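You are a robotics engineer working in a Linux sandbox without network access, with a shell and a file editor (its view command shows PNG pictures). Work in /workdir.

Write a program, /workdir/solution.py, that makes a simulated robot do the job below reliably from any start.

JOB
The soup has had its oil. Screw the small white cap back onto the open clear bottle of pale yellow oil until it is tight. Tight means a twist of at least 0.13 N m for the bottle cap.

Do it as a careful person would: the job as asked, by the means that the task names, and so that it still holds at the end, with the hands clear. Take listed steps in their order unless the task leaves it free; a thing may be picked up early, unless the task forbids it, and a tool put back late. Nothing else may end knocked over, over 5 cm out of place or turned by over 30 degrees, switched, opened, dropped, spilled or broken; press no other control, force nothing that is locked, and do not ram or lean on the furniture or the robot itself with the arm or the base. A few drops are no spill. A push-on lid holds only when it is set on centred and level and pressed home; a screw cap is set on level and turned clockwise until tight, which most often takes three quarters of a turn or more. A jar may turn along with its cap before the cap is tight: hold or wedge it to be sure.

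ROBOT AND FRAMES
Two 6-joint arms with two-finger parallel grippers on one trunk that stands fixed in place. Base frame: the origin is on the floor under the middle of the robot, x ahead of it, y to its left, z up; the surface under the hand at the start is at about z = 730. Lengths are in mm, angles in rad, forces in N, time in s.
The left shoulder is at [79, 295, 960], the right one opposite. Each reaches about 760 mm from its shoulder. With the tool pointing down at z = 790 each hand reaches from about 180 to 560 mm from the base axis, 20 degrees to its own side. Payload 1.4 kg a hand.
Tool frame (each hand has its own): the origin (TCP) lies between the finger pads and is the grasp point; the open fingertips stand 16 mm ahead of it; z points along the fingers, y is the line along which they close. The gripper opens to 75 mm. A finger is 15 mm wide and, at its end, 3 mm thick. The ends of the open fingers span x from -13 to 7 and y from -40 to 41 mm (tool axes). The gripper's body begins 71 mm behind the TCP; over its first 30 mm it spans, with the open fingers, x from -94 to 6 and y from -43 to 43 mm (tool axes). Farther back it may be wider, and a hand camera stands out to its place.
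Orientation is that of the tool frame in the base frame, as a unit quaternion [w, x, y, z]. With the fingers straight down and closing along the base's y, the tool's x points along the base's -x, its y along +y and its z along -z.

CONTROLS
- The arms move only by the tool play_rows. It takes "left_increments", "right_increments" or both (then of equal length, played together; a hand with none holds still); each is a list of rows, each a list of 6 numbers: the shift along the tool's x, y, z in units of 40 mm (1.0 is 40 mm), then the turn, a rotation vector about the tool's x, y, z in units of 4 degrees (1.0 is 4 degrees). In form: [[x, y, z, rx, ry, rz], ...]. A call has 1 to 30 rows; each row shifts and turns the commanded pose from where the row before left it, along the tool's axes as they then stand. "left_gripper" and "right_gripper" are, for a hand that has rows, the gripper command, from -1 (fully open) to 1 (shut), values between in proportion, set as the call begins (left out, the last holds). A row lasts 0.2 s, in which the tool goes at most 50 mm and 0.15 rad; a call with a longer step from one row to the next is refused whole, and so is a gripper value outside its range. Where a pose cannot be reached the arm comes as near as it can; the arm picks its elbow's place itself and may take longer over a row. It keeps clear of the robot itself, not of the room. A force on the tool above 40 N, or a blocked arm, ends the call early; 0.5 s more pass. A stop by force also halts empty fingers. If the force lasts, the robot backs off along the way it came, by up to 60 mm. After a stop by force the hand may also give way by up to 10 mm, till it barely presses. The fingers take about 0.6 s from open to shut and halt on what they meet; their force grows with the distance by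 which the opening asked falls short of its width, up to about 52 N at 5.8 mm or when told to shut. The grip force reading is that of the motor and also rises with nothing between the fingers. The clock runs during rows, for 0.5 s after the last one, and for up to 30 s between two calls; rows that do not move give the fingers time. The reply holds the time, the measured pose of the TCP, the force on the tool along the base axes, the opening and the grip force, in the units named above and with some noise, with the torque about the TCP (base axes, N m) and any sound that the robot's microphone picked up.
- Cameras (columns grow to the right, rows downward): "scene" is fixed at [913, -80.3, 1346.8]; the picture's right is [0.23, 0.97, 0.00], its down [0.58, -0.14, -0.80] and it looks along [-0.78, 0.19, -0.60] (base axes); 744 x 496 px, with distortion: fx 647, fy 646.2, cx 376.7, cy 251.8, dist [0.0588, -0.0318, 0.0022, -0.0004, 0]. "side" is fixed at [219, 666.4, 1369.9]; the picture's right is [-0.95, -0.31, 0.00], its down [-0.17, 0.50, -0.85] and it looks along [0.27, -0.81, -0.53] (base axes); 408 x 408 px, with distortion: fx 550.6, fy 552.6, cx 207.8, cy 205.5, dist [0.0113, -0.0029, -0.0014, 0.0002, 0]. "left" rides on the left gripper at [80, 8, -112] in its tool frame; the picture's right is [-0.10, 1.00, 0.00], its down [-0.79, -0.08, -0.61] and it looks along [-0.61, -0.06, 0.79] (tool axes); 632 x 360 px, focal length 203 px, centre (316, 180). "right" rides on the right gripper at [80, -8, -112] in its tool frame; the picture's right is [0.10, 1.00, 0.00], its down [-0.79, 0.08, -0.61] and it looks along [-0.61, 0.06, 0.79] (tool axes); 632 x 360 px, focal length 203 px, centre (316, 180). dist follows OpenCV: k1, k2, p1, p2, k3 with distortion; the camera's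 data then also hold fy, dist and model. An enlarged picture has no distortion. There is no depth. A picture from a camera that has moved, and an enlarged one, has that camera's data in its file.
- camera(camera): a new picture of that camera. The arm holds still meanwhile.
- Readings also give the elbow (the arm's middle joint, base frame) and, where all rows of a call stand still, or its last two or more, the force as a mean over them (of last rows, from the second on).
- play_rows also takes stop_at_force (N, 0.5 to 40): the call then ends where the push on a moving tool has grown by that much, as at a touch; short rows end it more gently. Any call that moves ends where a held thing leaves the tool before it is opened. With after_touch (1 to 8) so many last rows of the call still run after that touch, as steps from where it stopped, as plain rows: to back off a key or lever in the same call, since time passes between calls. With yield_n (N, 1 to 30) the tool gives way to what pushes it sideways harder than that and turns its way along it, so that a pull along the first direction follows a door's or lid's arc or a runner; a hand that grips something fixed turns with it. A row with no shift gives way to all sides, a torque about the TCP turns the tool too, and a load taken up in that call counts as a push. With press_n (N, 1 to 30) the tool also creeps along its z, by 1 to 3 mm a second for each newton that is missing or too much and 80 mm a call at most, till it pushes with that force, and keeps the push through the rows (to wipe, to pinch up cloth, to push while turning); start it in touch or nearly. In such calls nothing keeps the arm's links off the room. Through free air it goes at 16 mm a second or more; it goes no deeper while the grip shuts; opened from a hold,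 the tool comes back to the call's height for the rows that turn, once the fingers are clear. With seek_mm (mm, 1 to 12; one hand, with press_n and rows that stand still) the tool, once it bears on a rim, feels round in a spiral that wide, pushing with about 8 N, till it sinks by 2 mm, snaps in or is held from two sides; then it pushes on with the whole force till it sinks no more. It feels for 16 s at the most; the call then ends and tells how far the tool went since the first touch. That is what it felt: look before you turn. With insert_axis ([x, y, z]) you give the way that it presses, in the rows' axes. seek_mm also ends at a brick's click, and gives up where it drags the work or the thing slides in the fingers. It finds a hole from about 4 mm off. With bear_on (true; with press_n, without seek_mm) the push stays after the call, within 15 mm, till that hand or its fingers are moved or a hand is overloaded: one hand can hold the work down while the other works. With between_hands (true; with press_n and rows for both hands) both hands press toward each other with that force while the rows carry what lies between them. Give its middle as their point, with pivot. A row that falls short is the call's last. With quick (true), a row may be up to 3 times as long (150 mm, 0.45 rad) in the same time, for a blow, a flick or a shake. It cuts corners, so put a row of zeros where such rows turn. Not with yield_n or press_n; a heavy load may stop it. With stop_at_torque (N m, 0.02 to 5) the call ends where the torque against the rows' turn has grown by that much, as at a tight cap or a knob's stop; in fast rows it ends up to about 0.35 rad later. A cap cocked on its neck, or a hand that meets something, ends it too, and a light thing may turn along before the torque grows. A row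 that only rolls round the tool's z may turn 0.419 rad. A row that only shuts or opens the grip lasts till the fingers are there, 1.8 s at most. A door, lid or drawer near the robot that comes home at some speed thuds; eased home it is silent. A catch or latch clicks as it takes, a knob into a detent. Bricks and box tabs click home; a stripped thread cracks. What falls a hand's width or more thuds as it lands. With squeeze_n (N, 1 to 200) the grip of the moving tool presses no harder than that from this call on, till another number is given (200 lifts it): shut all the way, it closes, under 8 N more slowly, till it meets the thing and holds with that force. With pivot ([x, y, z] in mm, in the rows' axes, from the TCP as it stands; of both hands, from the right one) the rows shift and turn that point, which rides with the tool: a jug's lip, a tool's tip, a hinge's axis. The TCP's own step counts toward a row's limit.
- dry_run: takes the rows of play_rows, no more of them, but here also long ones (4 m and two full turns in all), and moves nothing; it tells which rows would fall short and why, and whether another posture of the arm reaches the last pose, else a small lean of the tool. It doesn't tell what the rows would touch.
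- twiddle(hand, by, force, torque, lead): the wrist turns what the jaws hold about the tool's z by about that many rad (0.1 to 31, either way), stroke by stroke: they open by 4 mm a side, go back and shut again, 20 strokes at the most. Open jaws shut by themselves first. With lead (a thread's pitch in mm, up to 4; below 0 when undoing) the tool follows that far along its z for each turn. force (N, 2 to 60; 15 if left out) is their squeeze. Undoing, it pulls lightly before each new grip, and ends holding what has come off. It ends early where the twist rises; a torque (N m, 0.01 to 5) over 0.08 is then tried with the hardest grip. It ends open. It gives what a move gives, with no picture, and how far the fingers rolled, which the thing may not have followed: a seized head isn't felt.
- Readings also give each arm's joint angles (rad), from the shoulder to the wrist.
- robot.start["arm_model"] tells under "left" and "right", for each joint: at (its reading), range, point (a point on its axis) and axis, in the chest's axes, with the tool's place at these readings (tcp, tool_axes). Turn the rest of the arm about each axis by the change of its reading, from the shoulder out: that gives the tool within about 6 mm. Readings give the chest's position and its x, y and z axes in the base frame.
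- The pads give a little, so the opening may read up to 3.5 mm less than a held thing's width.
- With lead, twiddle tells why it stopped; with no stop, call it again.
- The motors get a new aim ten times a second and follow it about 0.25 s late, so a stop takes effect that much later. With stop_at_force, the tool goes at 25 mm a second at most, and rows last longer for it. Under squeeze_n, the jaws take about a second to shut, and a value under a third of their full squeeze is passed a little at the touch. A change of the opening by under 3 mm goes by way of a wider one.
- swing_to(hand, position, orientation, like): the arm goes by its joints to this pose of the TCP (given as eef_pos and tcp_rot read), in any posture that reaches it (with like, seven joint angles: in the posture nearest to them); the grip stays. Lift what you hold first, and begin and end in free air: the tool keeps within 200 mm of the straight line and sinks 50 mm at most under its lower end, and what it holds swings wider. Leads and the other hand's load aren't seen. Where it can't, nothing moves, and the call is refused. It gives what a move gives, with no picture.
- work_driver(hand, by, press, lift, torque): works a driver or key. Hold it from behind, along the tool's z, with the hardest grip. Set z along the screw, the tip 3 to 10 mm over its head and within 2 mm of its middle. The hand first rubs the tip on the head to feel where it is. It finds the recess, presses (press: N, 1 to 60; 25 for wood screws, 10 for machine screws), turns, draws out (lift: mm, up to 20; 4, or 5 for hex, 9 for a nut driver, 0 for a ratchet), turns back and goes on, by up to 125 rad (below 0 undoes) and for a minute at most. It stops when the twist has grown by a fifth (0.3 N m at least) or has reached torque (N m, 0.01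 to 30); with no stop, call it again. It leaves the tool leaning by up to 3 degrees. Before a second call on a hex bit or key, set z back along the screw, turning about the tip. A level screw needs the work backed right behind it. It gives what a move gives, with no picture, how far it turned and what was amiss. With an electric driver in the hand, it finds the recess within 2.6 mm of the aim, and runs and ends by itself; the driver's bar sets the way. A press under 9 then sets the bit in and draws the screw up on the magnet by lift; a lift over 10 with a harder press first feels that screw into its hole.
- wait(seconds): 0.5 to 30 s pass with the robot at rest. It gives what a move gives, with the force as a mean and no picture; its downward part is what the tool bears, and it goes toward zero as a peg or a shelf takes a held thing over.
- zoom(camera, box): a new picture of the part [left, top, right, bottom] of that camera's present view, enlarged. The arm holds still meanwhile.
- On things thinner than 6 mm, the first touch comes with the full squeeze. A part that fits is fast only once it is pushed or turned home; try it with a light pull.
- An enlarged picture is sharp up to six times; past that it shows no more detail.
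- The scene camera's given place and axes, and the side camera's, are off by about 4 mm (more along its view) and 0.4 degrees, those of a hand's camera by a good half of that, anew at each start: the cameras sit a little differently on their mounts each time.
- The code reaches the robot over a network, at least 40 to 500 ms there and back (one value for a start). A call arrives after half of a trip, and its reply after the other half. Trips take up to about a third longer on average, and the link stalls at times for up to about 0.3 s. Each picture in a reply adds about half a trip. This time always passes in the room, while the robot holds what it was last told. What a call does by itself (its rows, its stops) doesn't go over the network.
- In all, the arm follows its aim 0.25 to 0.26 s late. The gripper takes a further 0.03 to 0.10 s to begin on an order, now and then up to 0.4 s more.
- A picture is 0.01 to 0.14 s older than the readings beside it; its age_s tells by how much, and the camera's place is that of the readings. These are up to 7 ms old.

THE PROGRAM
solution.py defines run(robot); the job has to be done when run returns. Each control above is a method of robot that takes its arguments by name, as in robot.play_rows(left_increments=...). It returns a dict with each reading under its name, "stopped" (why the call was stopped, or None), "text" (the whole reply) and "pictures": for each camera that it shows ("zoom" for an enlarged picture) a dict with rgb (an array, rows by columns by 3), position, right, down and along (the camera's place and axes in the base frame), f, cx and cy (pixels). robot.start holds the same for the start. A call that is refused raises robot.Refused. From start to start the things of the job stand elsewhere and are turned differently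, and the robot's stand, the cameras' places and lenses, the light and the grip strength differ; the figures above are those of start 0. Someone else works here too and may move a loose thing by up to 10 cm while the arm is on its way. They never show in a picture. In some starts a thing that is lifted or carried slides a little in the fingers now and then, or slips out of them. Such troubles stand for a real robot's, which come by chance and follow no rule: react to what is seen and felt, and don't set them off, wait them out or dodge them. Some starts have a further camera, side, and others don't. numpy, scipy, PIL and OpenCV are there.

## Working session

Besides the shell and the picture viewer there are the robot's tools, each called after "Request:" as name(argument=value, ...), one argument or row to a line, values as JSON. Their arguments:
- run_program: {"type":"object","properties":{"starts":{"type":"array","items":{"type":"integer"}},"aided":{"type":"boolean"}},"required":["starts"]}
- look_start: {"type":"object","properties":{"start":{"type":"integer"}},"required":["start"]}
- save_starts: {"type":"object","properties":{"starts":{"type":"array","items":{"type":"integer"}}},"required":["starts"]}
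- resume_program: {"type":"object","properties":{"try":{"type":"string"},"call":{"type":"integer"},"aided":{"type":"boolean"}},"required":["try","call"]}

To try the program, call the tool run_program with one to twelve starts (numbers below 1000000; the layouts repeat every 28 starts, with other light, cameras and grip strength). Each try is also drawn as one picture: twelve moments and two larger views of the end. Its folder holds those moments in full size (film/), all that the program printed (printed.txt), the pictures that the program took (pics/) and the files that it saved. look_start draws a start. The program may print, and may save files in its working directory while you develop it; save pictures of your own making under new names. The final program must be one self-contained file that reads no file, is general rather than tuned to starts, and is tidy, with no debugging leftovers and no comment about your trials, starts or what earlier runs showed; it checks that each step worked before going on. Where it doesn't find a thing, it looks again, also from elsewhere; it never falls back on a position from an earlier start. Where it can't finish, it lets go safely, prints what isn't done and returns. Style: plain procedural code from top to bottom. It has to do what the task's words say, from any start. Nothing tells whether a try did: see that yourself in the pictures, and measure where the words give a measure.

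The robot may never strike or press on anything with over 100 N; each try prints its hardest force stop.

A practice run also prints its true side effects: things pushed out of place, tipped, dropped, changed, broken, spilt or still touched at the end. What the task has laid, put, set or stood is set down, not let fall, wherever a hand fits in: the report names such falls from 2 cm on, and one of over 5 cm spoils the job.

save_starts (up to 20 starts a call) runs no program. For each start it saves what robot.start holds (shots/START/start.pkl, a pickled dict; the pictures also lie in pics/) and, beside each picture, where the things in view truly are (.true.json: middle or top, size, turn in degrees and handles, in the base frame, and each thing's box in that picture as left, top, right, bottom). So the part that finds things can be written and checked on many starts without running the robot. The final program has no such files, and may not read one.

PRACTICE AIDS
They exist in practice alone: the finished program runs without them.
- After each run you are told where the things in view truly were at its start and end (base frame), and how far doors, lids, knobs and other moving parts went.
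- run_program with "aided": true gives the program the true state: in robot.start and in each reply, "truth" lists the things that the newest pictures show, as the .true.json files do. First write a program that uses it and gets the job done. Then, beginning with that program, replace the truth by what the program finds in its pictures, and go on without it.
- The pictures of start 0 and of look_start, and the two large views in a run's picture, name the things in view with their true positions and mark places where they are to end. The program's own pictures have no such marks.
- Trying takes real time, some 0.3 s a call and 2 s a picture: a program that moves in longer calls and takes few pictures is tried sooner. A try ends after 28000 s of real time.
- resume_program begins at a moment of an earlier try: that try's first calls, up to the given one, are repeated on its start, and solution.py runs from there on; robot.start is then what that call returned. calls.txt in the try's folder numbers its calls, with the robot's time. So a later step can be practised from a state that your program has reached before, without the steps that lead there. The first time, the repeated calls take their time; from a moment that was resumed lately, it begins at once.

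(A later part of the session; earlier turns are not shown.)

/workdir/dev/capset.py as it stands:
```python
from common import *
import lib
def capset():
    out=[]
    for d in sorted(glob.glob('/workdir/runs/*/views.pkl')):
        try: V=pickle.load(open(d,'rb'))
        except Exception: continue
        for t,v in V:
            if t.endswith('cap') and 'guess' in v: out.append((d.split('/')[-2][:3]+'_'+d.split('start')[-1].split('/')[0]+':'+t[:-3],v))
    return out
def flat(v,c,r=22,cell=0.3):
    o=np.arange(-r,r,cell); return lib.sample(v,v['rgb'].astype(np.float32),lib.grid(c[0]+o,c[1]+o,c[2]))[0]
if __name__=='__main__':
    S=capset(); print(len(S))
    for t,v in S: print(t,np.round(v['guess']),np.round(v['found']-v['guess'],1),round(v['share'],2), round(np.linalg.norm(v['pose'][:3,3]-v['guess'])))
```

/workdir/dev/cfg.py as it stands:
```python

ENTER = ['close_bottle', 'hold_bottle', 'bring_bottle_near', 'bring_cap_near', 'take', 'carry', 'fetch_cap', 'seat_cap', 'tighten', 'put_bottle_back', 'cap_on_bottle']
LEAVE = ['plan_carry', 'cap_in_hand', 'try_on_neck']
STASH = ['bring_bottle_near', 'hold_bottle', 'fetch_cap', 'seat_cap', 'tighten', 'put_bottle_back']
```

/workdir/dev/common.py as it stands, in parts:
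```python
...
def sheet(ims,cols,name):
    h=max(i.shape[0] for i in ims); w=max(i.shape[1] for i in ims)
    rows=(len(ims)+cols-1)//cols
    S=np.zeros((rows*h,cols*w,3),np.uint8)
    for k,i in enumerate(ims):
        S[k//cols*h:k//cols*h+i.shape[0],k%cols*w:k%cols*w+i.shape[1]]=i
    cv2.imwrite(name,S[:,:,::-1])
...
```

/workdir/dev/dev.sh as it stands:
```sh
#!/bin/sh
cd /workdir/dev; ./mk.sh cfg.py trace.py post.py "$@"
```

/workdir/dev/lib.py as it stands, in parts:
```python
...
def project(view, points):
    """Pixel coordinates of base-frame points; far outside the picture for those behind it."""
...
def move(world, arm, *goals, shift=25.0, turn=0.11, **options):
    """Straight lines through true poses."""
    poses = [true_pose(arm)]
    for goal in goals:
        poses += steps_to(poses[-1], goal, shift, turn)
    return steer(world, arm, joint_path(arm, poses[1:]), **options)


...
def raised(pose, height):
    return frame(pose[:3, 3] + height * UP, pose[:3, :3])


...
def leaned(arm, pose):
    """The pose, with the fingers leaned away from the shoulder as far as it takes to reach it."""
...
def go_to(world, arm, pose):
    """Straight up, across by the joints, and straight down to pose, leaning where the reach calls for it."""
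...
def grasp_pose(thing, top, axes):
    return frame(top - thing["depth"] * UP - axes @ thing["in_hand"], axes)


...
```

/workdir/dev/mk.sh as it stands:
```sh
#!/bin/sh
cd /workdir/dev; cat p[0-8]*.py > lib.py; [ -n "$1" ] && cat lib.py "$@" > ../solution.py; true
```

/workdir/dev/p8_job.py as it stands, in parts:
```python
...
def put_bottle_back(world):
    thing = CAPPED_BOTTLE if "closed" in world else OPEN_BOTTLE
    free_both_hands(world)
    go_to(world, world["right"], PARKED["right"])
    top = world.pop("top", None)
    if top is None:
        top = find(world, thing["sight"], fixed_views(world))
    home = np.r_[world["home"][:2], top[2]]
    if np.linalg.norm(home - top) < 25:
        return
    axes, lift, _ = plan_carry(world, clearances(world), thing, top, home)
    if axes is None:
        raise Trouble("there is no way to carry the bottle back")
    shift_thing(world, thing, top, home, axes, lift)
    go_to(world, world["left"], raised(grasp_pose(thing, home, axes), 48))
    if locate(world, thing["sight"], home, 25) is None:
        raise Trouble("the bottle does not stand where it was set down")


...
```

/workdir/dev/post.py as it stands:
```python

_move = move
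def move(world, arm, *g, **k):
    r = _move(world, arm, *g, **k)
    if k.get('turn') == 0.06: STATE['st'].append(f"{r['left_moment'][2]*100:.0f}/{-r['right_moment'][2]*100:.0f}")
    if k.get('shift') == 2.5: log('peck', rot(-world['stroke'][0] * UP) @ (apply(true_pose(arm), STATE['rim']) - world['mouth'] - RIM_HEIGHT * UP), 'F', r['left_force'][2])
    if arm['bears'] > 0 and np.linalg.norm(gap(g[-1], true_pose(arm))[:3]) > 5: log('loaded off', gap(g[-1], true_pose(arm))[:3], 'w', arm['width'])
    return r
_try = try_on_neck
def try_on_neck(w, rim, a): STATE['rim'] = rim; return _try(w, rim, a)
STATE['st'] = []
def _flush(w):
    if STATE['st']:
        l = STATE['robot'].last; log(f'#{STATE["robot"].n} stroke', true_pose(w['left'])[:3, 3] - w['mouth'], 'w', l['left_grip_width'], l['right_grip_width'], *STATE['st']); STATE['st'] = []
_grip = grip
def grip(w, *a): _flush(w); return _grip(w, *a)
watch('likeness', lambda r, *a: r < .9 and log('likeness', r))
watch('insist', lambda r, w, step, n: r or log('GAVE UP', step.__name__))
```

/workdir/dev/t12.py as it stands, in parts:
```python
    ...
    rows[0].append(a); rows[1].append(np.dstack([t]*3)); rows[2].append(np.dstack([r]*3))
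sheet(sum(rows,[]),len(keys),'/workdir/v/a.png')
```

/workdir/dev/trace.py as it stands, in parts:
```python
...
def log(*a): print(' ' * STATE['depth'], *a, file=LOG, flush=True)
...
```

```bash
cd /workdir/dev; python3 - <<'E'
s=open('p8_job.py').read()
s=s.replace('''    go_to(world, world["left"], raised(grasp_pose(thing, home, axes), 48))
''','''    move(world, world["left"], leaned(world["left"], raised(grasp_pose(thing, home, axes), 48)), shift=12)
''')
open('p8_job.py','w').write(s)
E
./dev.sh; cat > sum.py <<'E'
# usage: sum.py runprefix : one line per start
import sys, glob, re
for d in sorted(glob.glob(f'/workdir/runs/{sys.argv[1]}_start*'), key=lambda d: int(d.split('start')[-1])):
    s=int(d.split('start')[-1]); L=open(d+'/log.txt').read().split('\n')
    f=lambda p: [l.strip() for l in L if re.search(p,l)]
    pecks=f('^ *peck'); last=f('stroke \[')
    print(f'== {s} (L{s%28})', 'carries', len(f(r't=\d+ carry')), 'pecks', len(pecks), pecks[-1][5:] if pecks else '', 'turn', [round(float(l.split('->')[1])*57.3) for l in f('tighten ->')], ' '.join(last[-1].split()[-5:]) if last else '', (f('^ end') or [''])[0])
    for l in f('TROUBLE|!!|GAVE|Error|likeness|loaded off|few matches'): print('    ', l[:170])
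    low=[l for l in f('share') if float(l.split()[-1])<0.55]
    for l in low[:4]: print('    low', l)
E
```

```text
(no output)
```

Request:
run_program(
  starts=[29,58,87,32,61,90,35,64,93,45,54,76],
)

```text
start 29: the program ran to its end; ended at 257 s after 138 calls; force stops 0; side effects: none; picture: runs/029_start29/film.png
truly, at the start (base frame, mm): almond oil bottle middle [394.0, 6.0, 802.0], turned -35.0 degrees; marrow piece middle [461.0, -191.0, 825.0], turned 90.0 degrees; green pepper piece middle [489.0, -152.0, 824.0], turned 90.0 degrees; tomato piece middle [484.0, -194.0, 821.0], turned 90.0 degrees; cabbage piece middle [505.0, -124.0, 825.0], turned 90.0 degrees; marrow piece middle [500.0, -173.0, 823.0], turned 90.0 degrees; bottle cap middle [453.0, -305.0, 867.0], turned 87.0 degrees; cabbage piece middle [518.0, -150.0, 825.0], turned 90.0 degrees; onion piece middle [521.0, -105.0, 823.0], turned 90.0 degrees; marrow piece middle [498.0, -231.0, 824.0], turned 90.0 degrees; onion piece middle [528.0, -130.0, 823.0], turned 90.0 degrees; marrow piece middle [536.0, -160.0, 825.0], turned 90.0 degrees; tomato piece middle [528.0, -192.0, 820.0], turned 90.0 degrees; onion piece middle [526.0, -228.0, 823.0], turned 90.0 degrees; marrow piece middle [516.0, -251.0, 825.0], turned 90.0 degrees; tomato piece middle [551.0, -140.0, 822.0], turned 90.0 degrees
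truly, at the end (base frame, mm): almond oil bottle middle [395.0, 6.0, 802.0], turned -35.0 degrees; bottle cap middle [395.0, 6.0, 870.0], turned -42.0 degrees; salt shaker middle [410.0, 370.0, 774.0], turned 100.0 degrees; cabbage piece middle [505.0, -124.0, 825.0], turned 90.0 degrees; onion piece middle [521.0, -105.0, 823.0], turned 90.0 degrees; onion piece middle [504.0, -136.0, 825.0], turned 90.0 degrees; green pepper piece middle [489.0, -152.0, 824.0], turned 90.0 degrees; onion piece middle [528.0, -130.0, 823.0], turned 90.0 degrees; marrow piece middle [558.0, -92.0, 825.0], turned 90.0 degrees; cabbage piece middle [518.0, -150.0, 825.0], turned 90.0 degrees; pepper shaker middle [400.0, 450.0, 774.0], turned 70.0 degrees; marrow piece middle [461.0, -191.0, 825.0], turned 90.0 degrees; pumpkin piece middle [556.0, -112.0, 822.0], turned 90.0 degrees; marrow piece middle [500.0, -173.0, 823.0], turned 90.0 degrees; tomato piece middle [551.0, -140.0, 822.0], turned 90.0 degrees; marrow piece middle [536.0, -160.0, 825.0], turned 90.0 degrees
The cap is on and tight.

start 58: the program ran to its end; ended at 458 s after 248 calls; force stops 0; side effects: none; picture: runs/029_start58/film.png
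truly, at the start (base frame, mm): almond oil bottle middle [501.0, 11.0, 805.0], turned 143.0 degrees; marrow piece middle [461.0, -141.0, 825.0], turned 90.0 degrees; green pepper piece middle [489.0, -102.0, 824.0], turned 90.0 degrees; tomato piece middle [484.0, -145.0, 821.0], turned 90.0 degrees; bottle cap middle [452.0, -256.0, 867.0], turned 87.0 degrees; cabbage piece middle [505.0, -74.0, 825.0], turned 90.0 degrees; marrow piece middle [500.0, -123.0, 823.0], turned 90.0 degrees; cabbage piece middle [518.0, -100.0, 825.0], turned 90.0 degrees; onion piece middle [521.0, -55.0, 823.0], turned 90.0 degrees; green pepper piece middle [520.0, -114.0, 825.0], turned 90.0 degrees; marrow piece middle [498.0, -181.0, 824.0], turned 90.0 degrees; onion piece middle [528.0, -80.0, 823.0], turned 90.0 degrees; marrow piece middle [536.0, -110.0, 825.0], turned 90.0 degrees; tomato piece middle [528.0, -143.0, 820.0], turned 90.0 degrees; onion piece middle [526.0, -178.0, 823.0], turned 90.0 degrees; marrow piece middle [516.0, -201.0, 825.0], turned 90.0 degrees
truly, at the end (base frame, mm): almond oil bottle middle [502.0, 15.0, 805.0], turned 137.0 degrees; bottle cap middle [452.0, -256.0, 867.0], turned 87.0 degrees; salt shaker middle [410.0, 420.0, 774.0], turned 100.0 degrees; olive oil bottle middle [453.0, -256.0, 804.0], turned 87.0 degrees; marrow piece middle [516.0, -201.0, 825.0], turned 90.0 degrees; pepper shaker middle [400.0, 500.0, 774.0], turned 70.0 degrees; marrow piece middle [498.0, -181.0, 824.0], turned 90.0 degrees; tomato piece middle [484.0, -145.0, 821.0], turned 90.0 degrees; onion piece middle [526.0, -178.0, 823.0], turned 90.0 degrees; marrow piece middle [550.0, -196.0, 822.0], turned 90.0 degrees; marrow piece middle [500.0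, -123.0, 823.0], turned 90.0 degrees; steel ladle middle [504.0, -449.0, 742.0], turned -126.0 degrees; tomato piece middle [528.0, -143.0, 820.0], turned 90.0 degrees; green pepper piece middle [489.0, -102.0, 824.0], turned 90.0 degrees; bottle cap middle [502.0, 15.0, 873.0], turned -84.0 degrees; soup bowl middle [565.0, 475.0, 758.0], turned 160.0 degrees
The cap is on and tight.
Trouble: the bottle does not stand where it was set down
Trouble: the closed bottle is nowhere to be seen
Trouble: the closed bottle is nowhere to be seen
Not done: the bottle is not back in its place.

start 87: the program ran to its end; ended at 270 s after 154 calls; force stops 0; side effects: none; picture: runs/029_start87/film.png
truly, at the start (base frame, mm): almond oil bottle middle [379.0, -23.0, 802.0], turned -97.0 degrees; marrow piece middle [461.0, -191.0, 825.0], turned 90.0 degrees; green pepper piece middle [489.0, -152.0, 824.0], turned 90.0 degrees; tomato piece middle [484.0, -194.0, 821.0], turned 90.0 degrees; green pepper piece middle [477.0, -222.0, 825.0], turned 90.0 degrees; cabbage piece middle [505.0, -124.0, 825.0], turned 90.0 degrees; marrow piece middle [500.0, -173.0, 823.0], turned 90.0 degrees; bottle cap middle [453.0, -305.0, 867.0], turned 87.0 degrees; cabbage piece middle [518.0, -150.0, 825.0], turned 90.0 degrees; green pepper piece middle [520.0, -164.0, 825.0], turned 90.0 degrees; onion piece middle [521.0, -105.0, 823.0], turned 90.0 degrees; marrow piece middle [498.0, -231.0, 824.0], turned 90.0 degrees; onion piece middle [528.0, -130.0, 823.0], turned 90.0 degrees; marrow piece middle [536.0, -160.0, 825.0], turned 90.0 degrees; tomato piece middle [528.0, -192.0, 820.0], turned 90.0 degrees; onion piece middle [526.0, -228.0,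 823.0], turned 90.0 degrees
truly, at the end (base frame, mm): almond oil bottle middle [382.0, -26.0, 802.0], turned -110.0 degrees; bottle cap middle [382.0, -26.0, 870.0], turned -73.0 degrees; salt shaker middle [410.0, 370.0, 774.0], turned 100.0 degrees; cabbage piece middle [505.0, -124.0, 825.0], turned 90.0 degrees; onion piece middle [504.0, -136.0, 825.0], turned 90.0 degrees; onion piece middle [521.0, -105.0, 823.0], turned 90.0 degrees; green pepper piece middle [489.0, -152.0, 824.0], turned 90.0 degrees; marrow piece middle [461.0, -191.0, 825.0], turned 90.0 degrees; onion piece middle [528.0, -130.0, 823.0], turned 90.0 degrees; cabbage piece middle [518.0, -150.0, 825.0], turned 90.0 degrees; marrow piece middle [500.0, -173.0, 823.0], turned 90.0 degrees; pepper shaker middle [400.0, 450.0, 774.0], turned 70.0 degrees; marrow piece middle [558.0, -92.0, 825.0], turned 90.0 degrees; green pepper piece middle [520.0, -164.0, 825.0], turned 90.0 degrees; tomato piece middle [484.0, -194.0, 821.0], turned 90.0 degrees; pumpkin piece middle [556.0, -112.0, 822.0], turned 90.0 degrees
The cap is on and tight.

start 32: the program ran to its end; ended at 254 s after 145 calls; force stops 0; side effects: none; picture: runs/029_start32/film.png
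truly, at the start (base frame, mm): almond oil bottle middle [431.0, 77.0, 802.0], turned -73.0 degrees; salt shaker middle [410.0, 370.0, 774.0], turned 100.0 degrees; marrow piece middle [461.0, -191.0, 825.0], turned 90.0 degrees; green pepper piece middle [489.0, -152.0, 824.0], turned 90.0 degrees; cabbage piece middle [505.0, -124.0, 825.0], turned 90.0 degrees; onion piece middle [521.0, -105.0, 823.0], turned 90.0 degrees; tomato piece middle [484.0, -194.0, 821.0], turned 90.0 degrees; marrow piece middle [500.0, -173.0, 823.0], turned 90.0 degrees; cabbage piece middle [518.0, -150.0, 825.0], turned 90.0 degrees; onion piece middle [528.0, -130.0, 823.0], turned 90.0 degrees; pepper shaker middle [400.0, 450.0, 774.0], turned 70.0 degrees; green pepper piece middle [520.0, -164.0, 825.0], turned 90.0 degrees; marrow piece middle [536.0, -160.0, 825.0], turned 90.0 degrees; marrow piece middle [558.0, -92.0, 825.0], turned 90.0 degrees; marrow piece middle [498.0, -231.0, 824.0], turned 90.0 degrees; pumpkin piece middle [556.0, -112.0, 822.0], turned 90.0 degrees
truly, at the end (base frame, mm): almond oil bottle middle [429.0, 76.0, 802.0], turned -63.0 degrees; bottle cap middle [429.0, 76.0, 870.0], turned -64.0 degrees; salt shaker middle [410.0, 370.0, 774.0], turned 100.0 degrees; pepper shaker middle [400.0, 450.0, 774.0], turned 70.0 degrees; onion piece middle [521.0, -105.0, 823.0], turned 90.0 degrees; marrow piece middle [558.0, -92.0, 825.0], turned 90.0 degrees; cabbage piece middle [505.0, -124.0, 825.0], turned 90.0 degrees; onion piece middle [528.0, -130.0, 823.0], turned 90.0 degrees; pumpkin piece middle [556.0, -112.0, 822.0], turned 90.0 degrees; green pepper piece middle [489.0, -152.0, 824.0], turned 90.0 degrees; cabbage piece middle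 [518.0, -150.0, 825.0], turned 90.0 degrees; tomato piece middle [551.0, -140.0, 822.0], turned 90.0 degrees; green pepper piece middle [520.0, -164.0, 825.0], turned 90.0 degrees; marrow piece middle [536.0, -160.0, 825.0], turned 90.0 degrees; marrow piece middle [500.0, -173.0, 823.0], turned 90.0 degrees; marrow piece middle [599.0, -121.0, 824.0], turned 90.0 degrees
The cap is on and tight.

start 61: the program ran to its end; ended at 245 s after 131 calls; force stops 0; side effects: none; picture: runs/029_start61/film.png
truly, at the start (base frame, mm): almond oil bottle middle [400.0, 44.0, 802.0], turned -14.0 degrees; marrow piece middle [411.0, -191.0, 825.0], turned 90.0 degrees; green pepper piece middle [439.0, -152.0, 824.0], turned 90.0 degrees; cabbage piece middle [455.0, -124.0, 825.0], turned 90.0 degrees; onion piece middle [454.0, -136.0, 825.0], turned 90.0 degrees; tomato piece middle [434.0, -195.0, 821.0], turned 90.0 degrees; marrow piece middle [450.0, -173.0, 823.0], turned 90.0 degrees; cabbage piece middle [468.0, -150.0, 825.0], turned 90.0 degrees; onion piece middle [471.0, -105.0, 823.0], turned 90.0 degrees; onion piece middle [478.0, -130.0, 823.0], turned 90.0 degrees; marrow piece middle [486.0, -160.0, 825.0], turned 90.0 degrees; marrow piece middle [448.0, -231.0, 824.0], turned 90.0 degrees; bottle cap middle [402.0, -306.0, 867.0], turned 87.0 degrees; tomato piece middle [478.0, -193.0, 820.0], turned 90.0 degrees; tomato piece middle [501.0, -140.0, 822.0], turned 90.0 degrees; marrow piece middle [508.0, -92.0, 825.0], turned 90.0 degrees
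truly, at the end (base frame, mm): almond oil bottle middle [401.0, 44.0, 802.0], turned -19.0 degrees; bottle cap middle [401.0, 44.0, 870.0], turned -101.0 degrees; salt shaker middle [360.0, 370.0, 774.0], turned 100.0 degrees; onion piece middle [471.0, -105.0, 823.0], turned 90.0 degrees; cabbage piece middle [455.0, -124.0, 825.0], turned 90.0 degrees; marrow piece middle [508.0, -92.0, 825.0], turned 90.0 degrees; onion piece middle [454.0, -136.0, 825.0], turned 90.0 degrees; onion piece middle [478.0, -130.0, 823.0], turned 90.0 degrees; pumpkin piece middle [506.0, -112.0, 822.0], turned 90.0 degrees; green pepper piece middle [439.0, -152.0, 824.0], turned 90.0 degrees; cabbage piece middle [468.0, -150.0, 825.0], turned 90.0 degrees; pepper shaker middle [350.0, 450.0, 774.0], turned 70.0 degrees; tomato piece middle [501.0, -140.0, 822.0], turned 90.0 degrees; marrow piece middle [486.0, -160.0, 825.0], turned 90.0 degrees; marrow piece middle [450.0, -173.0, 823.0], turned 90.0 degrees; marrow piece middle [548.0, -121.0, 824.0], turned 90.0 degrees
The cap is on and tight.

start 90: the program ran to its end; ended at 379 s after 183 calls; force stops 0; side effects: none; picture: runs/029_start90/film.png
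truly, at the start (base frame, mm): almond oil bottle middle [474.0, 31.0, 802.0], turned 103.0 degrees; marrow piece middle [461.0, -191.0, 825.0], turned 90.0 degrees; green pepper piece middle [489.0, -152.0, 824.0], turned 90.0 degrees; tomato piece middle [484.0, -194.0, 821.0], turned 90.0 degrees; green pepper piece middle [477.0, -222.0, 825.0], turned 90.0 degrees; bottle cap middle [453.0, -305.0, 867.0], turned 87.0 degrees; onion piece middle [504.0, -136.0, 825.0], turned 90.0 degrees; cabbage piece middle [505.0, -124.0, 825.0], turned 90.0 degrees; marrow piece middle [500.0, -173.0, 823.0], turned 90.0 degrees; cabbage piece middle [518.0, -150.0, 825.0], turned 90.0 degrees; green pepper piece middle [520.0, -164.0, 825.0], turned 90.0 degrees; marrow piece middle [498.0, -231.0, 824.0], turned 90.0 degrees; onion piece middle [521.0, -105.0, 823.0], turned 90.0 degrees; onion piece middle [528.0, -130.0, 823.0], turned 90.0 degrees; marrow piece middle [536.0, -160.0, 825.0], turned 90.0 degrees; tomato piece middle [528.0, -192.0, 820.0], turned 90.0 degrees
truly, at the end (base frame, mm): almond oil bottle middle [473.0, 36.0, 802.0], turned 121.0 degrees; bottle cap middle [453.0, -305.0, 867.0], turned 87.0 degrees; salt shaker middle [410.0, 370.0, 774.0], turned 100.0 degrees; olive oil bottle middle [453.0, -305.0, 804.0], turned 87.0 degrees; green pepper piece middle [477.0, -222.0, 825.0], turned 90.0 degrees; pepper shaker middle [400.0, 450.0, 774.0], turned 70.0 degrees; marrow piece middle [461.0, -191.0, 825.0], turned 90.0 degrees; marrow piece middle [498.0, -231.0, 824.0], turned 90.0 degrees; marrow piece middle [516.0, -251.0, 825.0], turned 90.0 degrees; tomato piece middle [484.0, -194.0, 821.0], turned 90.0 degrees; onion piece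 middle [526.0, -228.0, 823.0], turned 90.0 degrees; marrow piece middle [500.0, -173.0, 823.0], turned 90.0 degrees; marrow piece middle [550.0, -246.0, 822.0], turned 90.0 degrees; green pepper piece middle [489.0, -152.0, 824.0], turned 90.0 degrees; cabbage piece middle [555.0, -228.0, 826.0], turned 90.0 degrees; tomato piece middle [528.0, -192.0, 820.0], turned 90.0 degrees
The cap is on and tight.

start 35: the program ran to its end; ended at 433 s after 205 calls; force stops 0; side effects: almond oil was pushed out of place; picture: runs/029_start35/film.png
truly, at the start (base frame, mm): almond oil bottle middle [530.0, -76.0, 805.0], turned 15.0 degrees; green pepper piece middle [439.0, -202.0, 824.0], turned 90.0 degrees; cabbage piece middle [456.0, -174.0, 825.0], turned 90.0 degrees; tomato piece middle [434.0, -244.0, 821.0], turned 90.0 degrees; marrow piece middle [450.0, -223.0, 823.0], turned 90.0 degrees; cabbage piece middle [468.0, -200.0, 825.0], turned 90.0 degrees; onion piece middle [471.0, -155.0, 823.0], turned 90.0 degrees; bottle cap middle [403.0, -355.0, 867.0], turned 87.0 degrees; onion piece middle [478.0, -180.0, 823.0], turned 90.0 degrees; marrow piece middle [448.0, -281.0, 824.0], turned 90.0 degrees; marrow piece middle [486.0, -210.0, 825.0], turned 90.0 degrees; tomato piece middle [478.0, -242.0, 820.0], turned 90.0 degrees; tomato piece middle [501.0, -190.0, 822.0], turned 90.0 degrees; onion piece middle [476.0, -278.0, 823.0], turned 90.0 degrees; pumpkin piece middle [506.0, -162.0, 822.0], turned 90.0 degrees; marrow piece middle [508.0, -142.0, 825.0], turned 90.0 degrees
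truly, at the end (base frame, mm): almond oil bottle middle [380.0, 25.0, 802.0], turned 15.0 degrees; bottle cap middle [403.0, -355.0, 867.0], turned 87.0 degrees; salt shaker middle [360.0, 320.0, 774.0], turned 100.0 degrees; marrow piece middle [448.0, -281.0, 824.0], turned 90.0 degrees; olive oil bottle middle [403.0, -355.0, 804.0], turned 87.0 degrees; marrow piece middle [466.0, -301.0, 825.0], turned 90.0 degrees; tomato piece middle [434.0, -244.0, 821.0], turned 90.0 degrees; onion piece middle [476.0, -278.0, 823.0], turned 90.0 degrees; pepper shaker middle [350.0, 400.0, 774.0], turned 70.0 degrees; marrow piece middle [450.0, -223.0, 823.0], turned 90.0 degrees; green pepper piece middle [439.0, -202.0, 824.0], turned 90.0 degrees; marrow piece middle [500.0, -296.0, 822.0], turned 90.0 degrees; tomato piece middle [478.0, -242.0, 820.0], turned 90.0 degrees; cabbage piece middle [505.0, -278.0, 826.0], turned 90.0 degrees; green pepper piece middle [470.0, -214.0, 825.0], turned 90.0 degrees; cabbage piece middle [468.0, -200.0, 825.0], turned 90.0 degrees
The cap is on and tight.
Trouble: the bottle is not where it was
Trouble: the bottle is not where it was
Trouble: the bottle is not where it was
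Not done: the bottle is not back in its place.

start 64: the program ran to its end; ended at 264 s after 151 calls; force stops 0; side effects: none; picture: runs/029_start64/film.png
truly, at the start (base frame, mm): almond oil bottle middle [334.0, 5.0, 802.0], turned -162.0 degrees; marrow piece middle [411.0, -241.0, 825.0], turned 90.0 degrees; green pepper piece middle [439.0, -202.0, 824.0], turned 90.0 degrees; cabbage piece middle [456.0, -174.0, 825.0], turned 90.0 degrees; onion piece middle [455.0, -186.0, 825.0], turned 90.0 degrees; tomato piece middle [434.0, -244.0, 821.0], turned 90.0 degrees; marrow piece middle [450.0, -223.0, 823.0], turned 90.0 degrees; onion piece middle [471.0, -155.0, 823.0], turned 90.0 degrees; cabbage piece middle [468.0, -200.0, 825.0], turned 90.0 degrees; onion piece middle [478.0, -180.0, 823.0], turned 90.0 degrees; green pepper piece middle [470.0, -214.0, 825.0], turned 90.0 degrees; marrow piece middle [486.0, -210.0, 825.0], turned 90.0 degrees; marrow piece middle [448.0, -281.0, 824.0], turned 90.0 degrees; bottle cap middle [403.0, -355.0, 867.0], turned 87.0 degrees; tomato piece middle [478.0, -242.0, 820.0], turned 90.0 degrees; marrow piece middle [508.0, -142.0, 825.0], turned 90.0 degrees
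truly, at the end (base frame, mm): almond oil bottle middle [337.0, 12.0, 802.0], turned 175.0 degrees; bottle cap middle [337.0, 12.0, 870.0], turned -97.0 degrees; salt shaker middle [360.0, 320.0, 774.0], turned 100.0 degrees; pepper shaker middle [350.0, 400.0, 774.0], turned 70.0 degrees; onion piece middle [471.0, -155.0, 823.0], turned 90.0 degrees; cabbage piece middle [456.0, -174.0, 825.0], turned 90.0 degrees; onion piece middle [455.0, -186.0, 825.0], turned 90.0 degrees; green pepper piece middle [439.0, -202.0, 824.0], turned 90.0 degrees; marrow piece middle [508.0, -142.0, 825.0], turned 90.0 degrees; soup bowl middle [515.0, 375.0, 758.0], turned 160.0 degrees; onion piece middle [478.0, -180.0, 823.0], turned 90.0 degrees; cabbage piece middle [468.0, -200.0, 825.0], turned 90.0 degrees; pumpkin piece middle [506.0, -162.0, 822.0], turned 90.0 degrees; marrow piece middle [411.0, -241.0, 825.0], turned 90.0 degrees; marrow piece middle [450.0, -223.0, 823.0], turned 90.0 degrees; green pepper piece middle [470.0, -214.0, 825.0], turned 90.0 degrees
The cap is on and tight.

start 93: the program ran to its end; ended at 456 s after 236 calls; force stops 0; side effects: none; picture: runs/029_start93/film.png
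truly, at the start (base frame, mm): almond oil bottle middle [483.0, 60.0, 802.0], turned -113.0 degrees; salt shaker middle [410.0, 370.0, 774.0], turned 100.0 degrees; marrow piece middle [461.0, -191.0, 825.0], turned 90.0 degrees; green pepper piece middle [489.0, -152.0, 824.0], turned 90.0 degrees; cabbage piece middle [505.0, -124.0, 825.0], turned 90.0 degrees; tomato piece middle [484.0, -195.0, 821.0], turned 90.0 degrees; marrow piece middle [500.0, -173.0, 823.0], turned 90.0 degrees; onion piece middle [521.0, -105.0, 823.0], turned 90.0 degrees; cabbage piece middle [518.0, -150.0, 825.0], turned 90.0 degrees; onion piece middle [528.0, -130.0, 823.0], turned 90.0 degrees; pepper shaker middle [400.0, 450.0, 774.0], turned 70.0 degrees; bottle cap middle [452.0, -306.0, 867.0], turned 87.0 degrees; marrow piece middle [498.0, -231.0, 824.0], turned 90.0 degrees; marrow piece middle [536.0, -160.0, 825.0], turned 90.0 degrees; tomato piece middle [528.0, -193.0, 820.0], turned 90.0 degrees; marrow piece middle [558.0, -92.0, 825.0], turned 90.0 degrees
truly, at the end (base frame, mm): almond oil bottle middle [480.0, 61.0, 802.0], turned -119.0 degrees; bottle cap middle [452.0, -306.0, 867.0], turned 87.0 degrees; salt shaker middle [410.0, 370.0, 774.0], turned 100.0 degrees; olive oil bottle middle [452.0, -306.0, 804.0], turned 87.0 degrees; pepper shaker middle [400.0, 450.0, 774.0], turned 70.0 degrees; marrow piece middle [461.0, -191.0, 825.0], turned 90.0 degrees; marrow piece middle [498.0, -231.0, 824.0], turned 90.0 degrees; marrow piece middle [516.0, -251.0, 825.0], turned 90.0 degrees; tomato piece middle [484.0, -195.0, 821.0], turned 90.0 degrees; onion piece middle [526.0, -228.0, 823.0], turned 90.0 degrees; bottle cap middle [480.0,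 61.0, 870.0], turned -82.0 degrees; marrow piece middle [500.0, -173.0, 823.0], turned 90.0 degrees; marrow piece middle [550.0, -246.0, 822.0], turned 90.0 degrees; green pepper piece middle [489.0, -152.0, 824.0], turned 90.0 degrees; cabbage piece middle [555.0, -228.0, 826.0], turned 90.0 degrees; tomato piece middle [528.0, -193.0, 820.0], turned 90.0 degrees
Trouble: something keeps the left hand from its place
The cap is on and tight.

start 45: the program ran to its end; ended at 391 s after 210 calls; force stops 0; side effects: none; picture: runs/029_start45/film.png
truly, at the start (base frame, mm): almond oil bottle middle [466.0, 131.0, 802.0], turned -33.0 degrees; green pepper piece middle [439.0, -102.0, 824.0], turned 90.0 degrees; cabbage piece middle [455.0, -74.0, 825.0], turned 90.0 degrees; onion piece middle [471.0, -55.0, 823.0], turned 90.0 degrees; tomato piece middle [434.0, -144.0, 821.0], turned 90.0 degrees; marrow piece middle [450.0, -123.0, 823.0], turned 90.0 degrees; cabbage piece middle [468.0, -100.0, 825.0], turned 90.0 degrees; onion piece middle [478.0, -80.0, 823.0], turned 90.0 degrees; marrow piece middle [486.0, -110.0, 825.0], turned 90.0 degrees; marrow piece middle [508.0, -42.0, 825.0], turned 90.0 degrees; pumpkin piece middle [506.0, -62.0, 822.0], turned 90.0 degrees; marrow piece middle [448.0, -181.0, 824.0], turned 90.0 degrees; tomato piece middle [501.0, -90.0, 822.0], turned 90.0 degrees; tomato piece middle [478.0, -142.0, 820.0], turned 90.0 degrees; bottle cap middle [403.0, -255.0, 867.0], turned 87.0 degrees; salt shaker middle [360.0, 420.0, 774.0], turned 100.0 degrees
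truly, at the end (base frame, mm): almond oil bottle middle [472.0, 133.0, 802.0], turned -58.0 degrees; bottle cap middle [472.0, 133.0, 870.0], turned -131.0 degrees; salt shaker middle [360.0, 420.0, 774.0], turned 100.0 degrees; marrow piece middle [508.0, -42.0, 825.0], turned 90.0 degrees; onion piece middle [471.0, -55.0, 823.0], turned 90.0 degrees; pumpkin piece middle [506.0, -62.0, 822.0], turned 90.0 degrees; cabbage piece middle [455.0, -74.0, 825.0], turned 90.0 degrees; onion piece middle [478.0, -80.0, 823.0], turned 90.0 degrees; marrow piece middle [549.0, -71.0, 824.0], turned 90.0 degrees; tomato piece middle [501.0, -90.0, 822.0], turned 90.0 degrees; cabbage piece middle [468.0, -100.0, 825.0], turned 90.0 degrees; pepper shaker middle [350.0, 500.0, 774.0], turned 70.0 degrees; green pepper piece middle [439.0, -102.0, 824.0], turned 90.0 degrees; marrow piece middle [543.0, -90.0, 823.0], turned 90.0 degrees; marrow piece middle [486.0, -110.0, 825.0], turned 90.0 degrees; marrow piece middle [450.0, -123.0, 823.0], turned 90.0 degrees
The cap is on and tight.

start 54: the program ran to its end; ended at 344 s after 183 calls; force stops 0; side effects: none; picture: runs/029_start54/film.png
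truly, at the start (base frame, mm): almond oil bottle middle [568.0, -34.0, 805.0], turned 28.0 degrees; marrow piece middle [461.0, -191.0, 825.0], turned 90.0 degrees; green pepper piece middle [489.0, -152.0, 824.0], turned 90.0 degrees; tomato piece middle [484.0, -195.0, 821.0], turned 90.0 degrees; cabbage piece middle [505.0, -124.0, 825.0], turned 90.0 degrees; bottle cap middle [452.0, -306.0, 867.0], turned 87.0 degrees; marrow piece middle [500.0, -173.0, 823.0], turned 90.0 degrees; cabbage piece middle [518.0, -150.0, 825.0], turned 90.0 degrees; marrow piece middle [498.0, -231.0, 824.0], turned 90.0 degrees; onion piece middle [521.0, -105.0, 823.0], turned 90.0 degrees; onion piece middle [528.0, -130.0, 823.0], turned 90.0 degrees; marrow piece middle [536.0, -160.0, 825.0], turned 90.0 degrees; tomato piece middle [528.0, -193.0, 820.0], turned 90.0 degrees; onion piece middle [526.0, -228.0, 823.0], turned 90.0 degrees; marrow piece middle [516.0, -251.0, 825.0], turned 90.0 degrees; tomato piece middle [551.0, -140.0, 822.0], turned 90.0 degrees
truly, at the end (base frame, mm): almond oil bottle middle [571.0, -35.0, 805.0], turned 29.0 degrees; bottle cap middle [453.0, -306.0, 867.0], turned 87.0 degrees; salt shaker middle [410.0, 370.0, 774.0], turned 100.0 degrees; olive oil bottle middle [453.0, -306.0, 804.0], turned 87.0 degrees; pepper shaker middle [400.0, 450.0, 774.0], turned 70.0 degrees; marrow piece middle [461.0, -191.0, 825.0], turned 90.0 degrees; marrow piece middle [498.0, -231.0, 824.0], turned 90.0 degrees; marrow piece middle [516.0, -251.0, 825.0], turned 90.0 degrees; tomato piece middle [484.0, -195.0, 821.0], turned 90.0 degrees; onion piece middle [526.0, -228.0, 823.0], turned 90.0 degrees; marrow piece middle [500.0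, -173.0, 823.0], turned 90.0 degrees; marrow piece middle [550.0, -246.0, 822.0], turned 90.0 degrees; green pepper piece middle [489.0, -152.0, 824.0], turned 90.0 degrees; cabbage piece middle [555.0, -228.0, 826.0], turned 90.0 degrees; tomato piece middle [528.0, -193.0, 820.0], turned 90.0 degrees; cabbage piece middle [556.0, -221.0, 826.0], turned 90.0 degrees
The cap is on and tight.

start 76: the program ran to its end; ended at 251 s after 125 calls; force stops 0; side effects: none; picture: runs/029_start76/film.png
truly, at the start (base frame, mm): almond oil bottle middle [371.0, 105.0, 802.0], turned -148.0 degrees; bottle cap middle [354.0, 410.0, 738.0], turned 135.0 degrees; marrow piece middle [460.0, 259.0, 825.0], turned 135.0 degrees; onion piece middle [443.0, 224.0, 823.0], turned 135.0 degrees; pumpkin piece middle [472.0, 243.0, 822.0], turned 135.0 degrees; cabbage piece middle [445.0, 199.0, 825.0], turned 135.0 degrees; onion piece middle [466.0, 211.0, 823.0], turned 135.0 degrees; marrow piece middle [509.0, 267.0, 824.0], turned 135.0 degrees; tomato piece middle [489.0, 220.0, 822.0], turned 135.0 degrees; cabbage piece middle [472.0, 189.0, 825.0], turned 135.0 degrees; green pepper piece middle [454.0, 168.0, 824.0], turned 135.0 degrees; salt shaker middle [28.0, 481.0, 774.0], turned 145.0 degrees; marrow piece middle [518.0, 249.0, 823.0], turned 135.0 degrees; marrow piece middle [492.0, 195.0, 825.0], turned 135.0 degrees; marrow piece middle [476.0, 161.0, 823.0], turned 135.0 degrees; marrow piece middle [547.0, 254.0, 824.0], turned 135.0 degrees
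truly, at the end (base frame, mm): almond oil bottle middle [372.0, 105.0, 802.0], turned -148.0 degrees; bottle cap middle [372.0, 105.0, 870.0], turned -72.0 degrees; marrow piece middle [460.0, 259.0, 825.0], turned 135.0 degrees; marrow piece middle [461.0, 120.0, 825.0], turned 135.0 degrees; onion piece middle [443.0, 224.0, 823.0], turned 135.0 degrees; green pepper piece middle [454.0, 168.0, 824.0], turned 135.0 degrees; pumpkin piece middle [472.0, 243.0, 822.0], turned 135.0 degrees; tomato piece middle [480.0, 134.0, 821.0], turned 135.0 degrees; cabbage piece middle [445.0, 199.0, 825.0], turned 135.0 degrees; marrow piece middle [476.0, 161.0, 823.0], turned 135.0 degrees; bottle cap middle [536.0, 33.0, 867.0], turned 132.0 degrees; onion piece middle [466.0, 211.0, 823.0], turned 135.0 degrees; cabbage piece middle [472.0, 189.0, 825.0], turned 135.0 degrees; marrow piece middle [509.0, 267.0, 824.0], turned 135.0 degrees; tomato piece middle [489.0, 220.0, 822.0], turned 135.0 degrees; marrow piece middle [516.0, 118.0, 824.0], turned 135.0 degrees
The cap is on and tight.
```

```bash
cd /workdir/dev; python3 sum.py 029 2>/dev/null
```

```text
== 29 (L1) carries 1 pecks 2 [-0.5 -0.  -9.3] F 7.3 turn [278] 29/14 30/18 28/14 30/22 48/34 end 138 256.9 real 771
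    low #133 mouth [403.    6.4 875. ] -> [-2.6 -5.5  0. ] share 0.18
== 32 (L4) carries 1 pecks 3 [  0.8  -0.4 -11.1] F 6.8 turn [278] 25/11 22/17 23/22 24/16 51/37 end 145 254.1 real 781
    low #140 mouth [432.   73.6 875. ] -> [-5.3 -4.6  0. ] share 0.17
== 35 (L7) carries 2 pecks 2 [  0.3   1.  -13.5] F 5.3 turn [277] 32/18 27/18 28/16 33/22 51/35 end 205 432.9 real 1130
     loaded off [-0.5  1.2 -7.5] w 21.2
     loaded off [-1.8  2.5 -4.2] w 21.2
     #177 TROUBLE in take the bottle is not where it was
     #190 TROUBLE in take the bottle is not where it was
     #203 TROUBLE in take the bottle is not where it was
     GAVE UP g
    low #166 mouth [376.6  25.4 875. ] -> [-2.7 -6.6 -0. ] share 0.22
    low #177 cap [377.8  24.4 878. ] -> [-4.8  4.2 -0.2] share 0.19
    low #190 cap [375.7  27.7 878. ] -> [-2.   1.3 -0.3] share 0.25
    low #203 cap [376.4  27.6 878. ] -> [-3.   1.6 -0.2] share 0.25
== 45 (L17) carries 1 pecks 49 [  0.4   0.2 -13.1] F 2.7 turn [287] 30/18 28/19 29/21 35/30 51/35 end 210 390.6 real 1129
    low #205 mouth [474.7 134.9 875. ] -> [-2.4 -3.9  0. ] share 0.19
== 54 (L26) carries 3 pecks 2 [ -1.1  -0.1 -11.3] F 5.8 turn [277] 37.8 15/17 30/16 28/15 37/25 end 183 344.4 real 1023
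     loaded off [-2.3  1.9 -8. ] w 20.8
     loaded off [-3.   2.  -3.6] w 20.8
     loaded off [-2.8 -1.2 -5.3] w 24.5
    low #18 mouth [567.6 -31.9 875. ] -> [ 0.4 -0.1  0.8] share 0.51
    low #151 mouth [433.8 102.7 875. ] -> [-5.4 -4.   0. ] share 0.25
    low #162 cap [433.1 101.8 878. ] -> [-2.8  0.9 -0.4] share 0.47
    low #181 cap [567.9 -32.  878. ] -> [ 4.8 -0.8  0.1] share 0.50
== 58 (L2) carries 3 pecks 2 [  0.8  -0.5 -12.1] F 3.9 turn [285] 15/10 34/11 30/17 34/16 42/27 end 248 458.2 real 1327
     #178 TROUBLE in put_bottle_back the bottle does not stand where it was set down
     #213 TROUBLE in put_bottle_back the closed bottle is nowhere to be seen
     #247 TROUBLE in put_bottle_back the closed bottle is nowhere to be seen
     GAVE UP g
    low #149 mouth [454.6 142.1 875. ] -> [-4.  -2.5 -0. ] share 0.25
    low #178 cap [500.6  10.5 878. ] -> [-9.3 23.6 -0. ] share 0.14
    low #186 cap [646. 236. 878.] -> [-0.7  2.2  0. ] share 0.17
    low #187 cap [722. 176. 878.] -> [-4.2  4.4 -0. ] share 0.17
== 61 (L5) carries 1 pecks 2 [ -0.2  -0.6 -12.1] F 6.2 turn [278] 25/12 21/13 29/17 27/12 39/23 end 131 244.7 real 713
    low #126 mouth [404.4  43.9 875. ] -> [-2.3 -7.1  0. ] share 0.21
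== 64 (L8) carries 1 pecks 2 [  0.3  -0.1 -10.5] F 8.1 turn [295] 22/9 27/18 28/14 31/19 37/23 end 151 264.4 real 769
    low #146 mouth [334.8   7.8 875. ] -> [-0.4 -3.3 -0. ] share 0.17
== 76 (L20) carries 0 pecks 3 [  0.1   0.4 -11. ] F 9.0 turn [281] 28/16 20/17 29/18 31/23 39/22 end 125 251.0 real 762
    low #55 cap [373.4 102.7 928.2] -> [-0.1 -0.8  0.8] share 0.53
    low #120 mouth [375.  102.8 875. ] -> [ 1.3 -7.4  0. ] share 0.15
== 87 (L3) carries 1 pecks 2 [  0.7  -0.1 -11.6] F 5.6 turn [296] 29/13 26/9 13/15 36/26 56/44 end 154 269.9 real 773
    low #71 cap [373. -19. 928.] -> [ 1.6 -0.  -0.5] share 0.49
    low #149 mouth [373.6 -25.1 875. ] -> [-2.4 -7.1  0. ] share 0.21
== 90 (L6) carries 3 pecks 2 [  0.2   0.3 -11.7] F 5.8 turn [278] 26/16 29/14 25/18 31/19 47/33 end 183 379.2 real 970
    low #154 mouth [430.7  95.5 875. ] -> [-3.2 -6.3  0.1] share 0.24
== 93 (L9) carries 4 pecks 2 [ -0.5   1.2 -14. ] F 4.3 turn [278] 24/14 25/12 27/18 31/19 43/27 end 236 456.0 real 1142
     #51 TROUBLE in take something keeps the left hand from its place
     loaded off [-0.7  0.6 -5.2] w 24.4
    low #205 mouth [420.6  60.9 875. ] -> [-3.1 -6.   0. ] share 0.15
```

```bash
cd /workdir/dev; cat > t15.py <<'E'
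from capset import *
ims=[]
for t,v in capset():
    if t.startswith('029') and abs(v['guess'][2]-878)<1 and (v['share']<.56 and v['guess'][0]<600 and t not in ('029_35:203',) ) and len(ims)<8 and (not t.startswith('029_58') or int(t.split(':')[1])<=178):
        i=(255*(v['rgb']/255.)**0.7).astype(np.uint8); u=lib.project(v,np.array([v['guess']]))[0].astype(int)
        i=np.pad(i,((150,150),(150,150),(0,0)))[u[1]:u[1]+300,u[0]:u[0]+300].copy()
        cv2.putText(i,t+f" {v['share']:.2f}",(4,16),0,0.55,(255,255,0),2); ims.append(i)
sheet(ims,5,'/workdir/v/a.png')
print([(t,round(v['share'],2)) for t,v in capset() if t.startswith('029') and abs(v['guess'][2]-878)<1 and v['share']>.3])
E
python3 t15.py; sed -n '/seat_cap/,/tighten/p' ../runs/029_start45/log.txt | cut -c1-120 | sed 's/^ *//' | paste -sd' ' | sed 's/peck//g' | cut -c1-2600; sed -n '/bring_bottle_near/,/TROUBLE/p' ../runs/029_start93/log.txt | cut -c1-160
```

```text
[('029_29:134', np.float64(0.83)), ('029_32:141', np.float64(0.83)), ('029_35:167', np.float64(0.89)), ('029_35:185', np.float64(0.82)), ('029_35:198', np.float64(0.83)), ('029_45:206', np.float64(0.79)), ('029_54:152', np.float64(0.86)), ('029_54:162', np.float64(0.47)), ('029_54:181', np.float64(0.5)), ('029_58:150', np.float64(0.88)), ('029_58:160', np.float64(0.78)), ('029_61:127', np.float64(0.86)), ('029_64:147', np.float64(0.85)), ('029_76:121', np.float64(0.9)), ('029_87:150', np.float64(0.85)), ('029_90:155', np.float64(0.83)), ('029_90:165', np.float64(0.74)), ('029_90:181', np.float64(0.62)), ('029_93:206', np.float64(0.65)), ('029_93:216', np.float64(0.81)), ('029_93:234', np.float64(0.68))]
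#67 t=142 seat_cap  #72 cap [472.6 134.  927.6] -> [-1.4  1.1 -0.1] share 0.89 cap_in_hand  left [0.6 0.  4.3] -> [0.8 1.7 4.4] #73 mouth [472.9 133.4 875. ] -> [ 0.   0.1 -1.2] share 0.93  [-1.1  0.1 -3.4] F -0.4  [ 0.1  0.2 -4.1] F 8.7  [ 1.1  0.7 -3.4] F 6.3  [-0.9 -0.1 -4. ] F 8.1  [-1.2 -0.5 -3.5] F 5.6  [-0.4 -0.1 -3.9] F 7.4  [ 1.8  0.2 -3.4] F 4.8  [ 1.2 -0.3 -4. ] F 10.2  [-2.1 -0.4 -3.4] F 4.0  [-1.5 -0.1 -4. ] F 9.4  [ 1.5 -1.8 -3.5] F 6.2  [-0.4 -2.2 -4.3] F 6.0  [ 1.   2.5 -3.5] F 3.5  [-0.6  1.8 -4. ] F 8.8  [-2.8 -1.5 -3.6] F 5.6  [-1.  -0.9 -3.5] F 7.1  [ 2.4 -0.2 -3.5] F 6.2  [ 1.1 -0.5 -4.2] F 9.6 try_on_neck  [0.8 1.7 4.4] <h48 t0> -> False #98 cap [475.  132.4 930.3] -> [ 0.1  0.2 -0.4] share 0.85 cap_in_hand  left [0.8 1.7 4.4] -> [0.5 1.7 4.7] #99 mouth [472.9 133.5 875. ] -> [ 1.8  1.3 -1.2] share 0.92  [ 0.2 -1.9 -3.3] F 1.6  [ 0.5 -1.7 -3.8] F 9.0  [-0.2  1.9 -3.6] F 5.2  [-1.5  1.3 -4.4] F 8.4  [-0.9 -1.2 -3.4] F 5.8  [-1.3 -1.3 -3.9] F 9.8  [ 0.9  0.1 -3.3] F 5.6  [ 0.6 -0.1 -3.5] F 5.1  [-1.3  0.6 -3.8] F 5.1  [ 0.3  1.  -4.3] F 10.0  [-0.4 -2.2 -3.6] F 7.1  [ 1.5 -1.6 -3.9] F 6.3  [ 2.   2.5 -3.5] F 3.6  [ 1.5  2.1 -4.4] F 9.5  [-2.3 -1.3 -3.6] F 4.2  [-2.2 -1.2 -3.5] F 5.8  [ 2.9 -1.3 -3.3] F 5.4  [ 1.2 -1.8 -4.1] F 9.7 try_on_neck  [0.5 1.7 4.7] <h48 t0> -> False #124 cap [475.9 134.  930.7] -> [-0.  -0.3  0.3] share 0.92 cap_in_hand  left [0.5 1.7 4.7] -> [0.8 1.5 4.4] #125 mouth [474.7 134.9 875. ] -> [ 0.   0.  -1.2] share 1.00  [-0.7 -1.3 -3.4] F 6.4  [ 0.6 -0.9 -3.6] F 7.6  [ 1.4  0.  -3. ] F 4.5  [-1.5 -0.8 -3.3] F 2.5  [-0.6 -0.5 -4.1] F 8.5  [ 1.4 -0.2 -3.4] F 5.5  [ 1.5 -0.1 -3.6] F 7.0  [-1.3  1.4 -3.2] F 3.7  [-0.6  1.4 -4. ] F 8.4  [ 0.1 -1.8 -3.4] F 5.5  [ 0.3 -1.7 -3.3] F 5.7  [ 3.   0.7 -4.6] F 1.8  [  0.4   0.2 -13.1] F 2.7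 try_on_neck  [0.8 1.5 4.4] <h48 t0> -> True seat_cap -> [474.9 135.3 875.6] #141 t=289 tighten  [474.9 135.3 875.6]
  #13 t=35 bring_bottle_near 
   plan_carry  _ bottle [481.4  59.8 874.3] [440.  100.  874.3] -> (<h-30 t12> 18 20)
   #13 t=35 take  bottle [481.4  59.8 874.3] <h-30 t12>
    #18 mouth [481.4  59.8 875. ] -> [-0.1 -0.6 -1.2] share 1.00
    grip left 10 -> 22.2
    grip left 45 -> 21.6
   take -> [481.3  59.1 873.8]
   #30 t=72 carry  [439.5  99.5 855.1]<h-30 t12> 18
  bring_bottle_near -> heading=45.0 stroke=[62.3 -2.7]
  #35 t=79 bring_cap_near  heading=45.0 stroke=[62.3 -2.7]
   plan_carry  _ cap [588.7  88.5 744.9] [500.  160.  744.9] -> (<h-42 t24> 18 12.38)
   #35 t=79 take  cap [588.7  88.5 744.9] <h-42 t24>
    #41 cap [588.7  88.5 744.8] -> [-1.   0.5  0.2] share 0.83
   #51 TROUBLE in take something keeps the left hand from its place
  #65 t=146 bring_bottle_near 
   plan_carry  _ bottle [439.4  98.5 874.2] [420.   60.  874.2] -> (<h-28 t0> 18 20)
   #65 t=146 take  bottle [439.4  98.5 874.2] <h-28 t0>
    #70 mouth [439.4  98.5 875. ] -> [-0.3 -0.2 -1.3] share 1.00
    grip left 10 -> 21.6
    grip left 45 -> 20.9
   take -> [439.1  98.3 873.7]
   #77 t=183 carry  [419.7  59.6 856. ]<h-28 t0> 18
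  bring_bottle_near -> heading=59.99999999999999 stroke=[81.3 11.3]
  #82 t=190 bring_cap_near  heading=59.99999999999999 stroke=[81.3 11.3]
   plan_carry  _ cap [587.   88.9 745. ] [500. 140. 745.] -> (<h-22 t24> 18 20)
   #82 t=190 take  cap [587.   88.9 745. ] <h-22 t24>
    #88 cap [587.   88.9 744.8] -> [ 0.2 -0.6  0.2] share 0.86
    grip left 22 -> 24.6
    grip left 22 -> 25.0
   take -> [587.2  88.3 745. ]
   #97 t=217 carry  [496.7 140.2 749.5]<h-22 t24> 18
  #103 t=225 hold_bottle  heading=59.99999999999999 stroke=[81.3 11.3]
   #107 mouth [420.  60. 875.] -> [ 0.   2.1 -1.1] share 0.90
   grip right 10 -> 36.5
   grip right 200 -> 36.3
   #128 mouth [420.   62.1 875. ] -> [ 0.9 -1.1 -1.1] share 1.00
  #128 t=266 fetch_cap 
   #128 t=266 take  cap [500. 140. 745.] <h-20 t0>
    #133 cap [500.  140.  744.8] -> [ 4.3 -2.9 -0.2] share 0.83
    grip left 22 -> 24.7
   take -> [504.3 137.1 744.6]
  #142 t=296 seat_cap 
   #147 cap [419.6  63.6 925.6] -> [ 0.  -0.3 -0.6] share 0.69
   cap_in_hand  left [ 0.8 -0.   3.5] -> [ 1.1 -0.1  4.1]
   #148 mouth [420.9  60.9 875. ] -> [-0.3 -0.  -1.2] share 0.83
   peck [ 0.7  1.2 -9.2] F 1.8
   peck [ -0.5   1.2 -14. ] F 4.3
   try_on_neck  [ 1.1 -0.1  4.1] <h81 t0> -> True
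  seat_cap -> [419.3  60.6 874.7]
  #154 t=320 tighten  [419.3  60.6 874.7]
   #161 stroke [-0.9 -0.2  4.3] w 24.6 35.6 8/-0 7/1 9/-2 8/8 12/-1
   #171 stroke [0.  0.1 1.2] w 25.0 35.6 7/-1 6/-1 6/2 5/1 7/-2
   #184 stroke [-0.7 -0.4  3. ] w 24.6 35.6 3/1 6/3 9/3 3/-1 7/1 8/-6 5/1 6/10
   #200 stroke [-0.6 -0.9  1.4] w 24.5 35.6 6/4 6/-1 9/3 7/-0 6/2 11/5 24/14 25/12 27/18 31/19 43/27
  tighten -> 4.85
  #201 t=386 cap_on_bottle 
   #205 mouth [420.6  60.9 875. ] -> [-3.1 -6.   0. ] share 0.15
   #206 cap [420.6  60.9 878. ] -> [ 0.3 -1.  -0.4] share 0.65
  cap_on_bottle -> [420.9  59.9 877.8]
 #206 t=391 put_bottle_back 
  plan_carry  _ bottle [420.9  59.9 877.8] [481.3  59.1 877.8] -> (<h-34 t12> 18 20)
  #211 t=414 take  bottle [420.9  59.9 877.8] <h-34 t12>
   #216 cap [420.9  59.9 878. ] -> [-1.3  2.4 -0.8] share 0.81
   grip left 10 -> 24.6
   grip left 45 -> 24.4
  take -> [419.6  62.4 877.2]
  #225 t=437 carry  [480.8  59.8 867.1]<h-33 t12> 18
   loaded off [-0.7  0.6 -5.2] w 24.4
  #234 cap [481.3  59.1 878. ] -> [-5.9  2.5 -0.7] share 0.68
 end 236 456.0 real 1142
```

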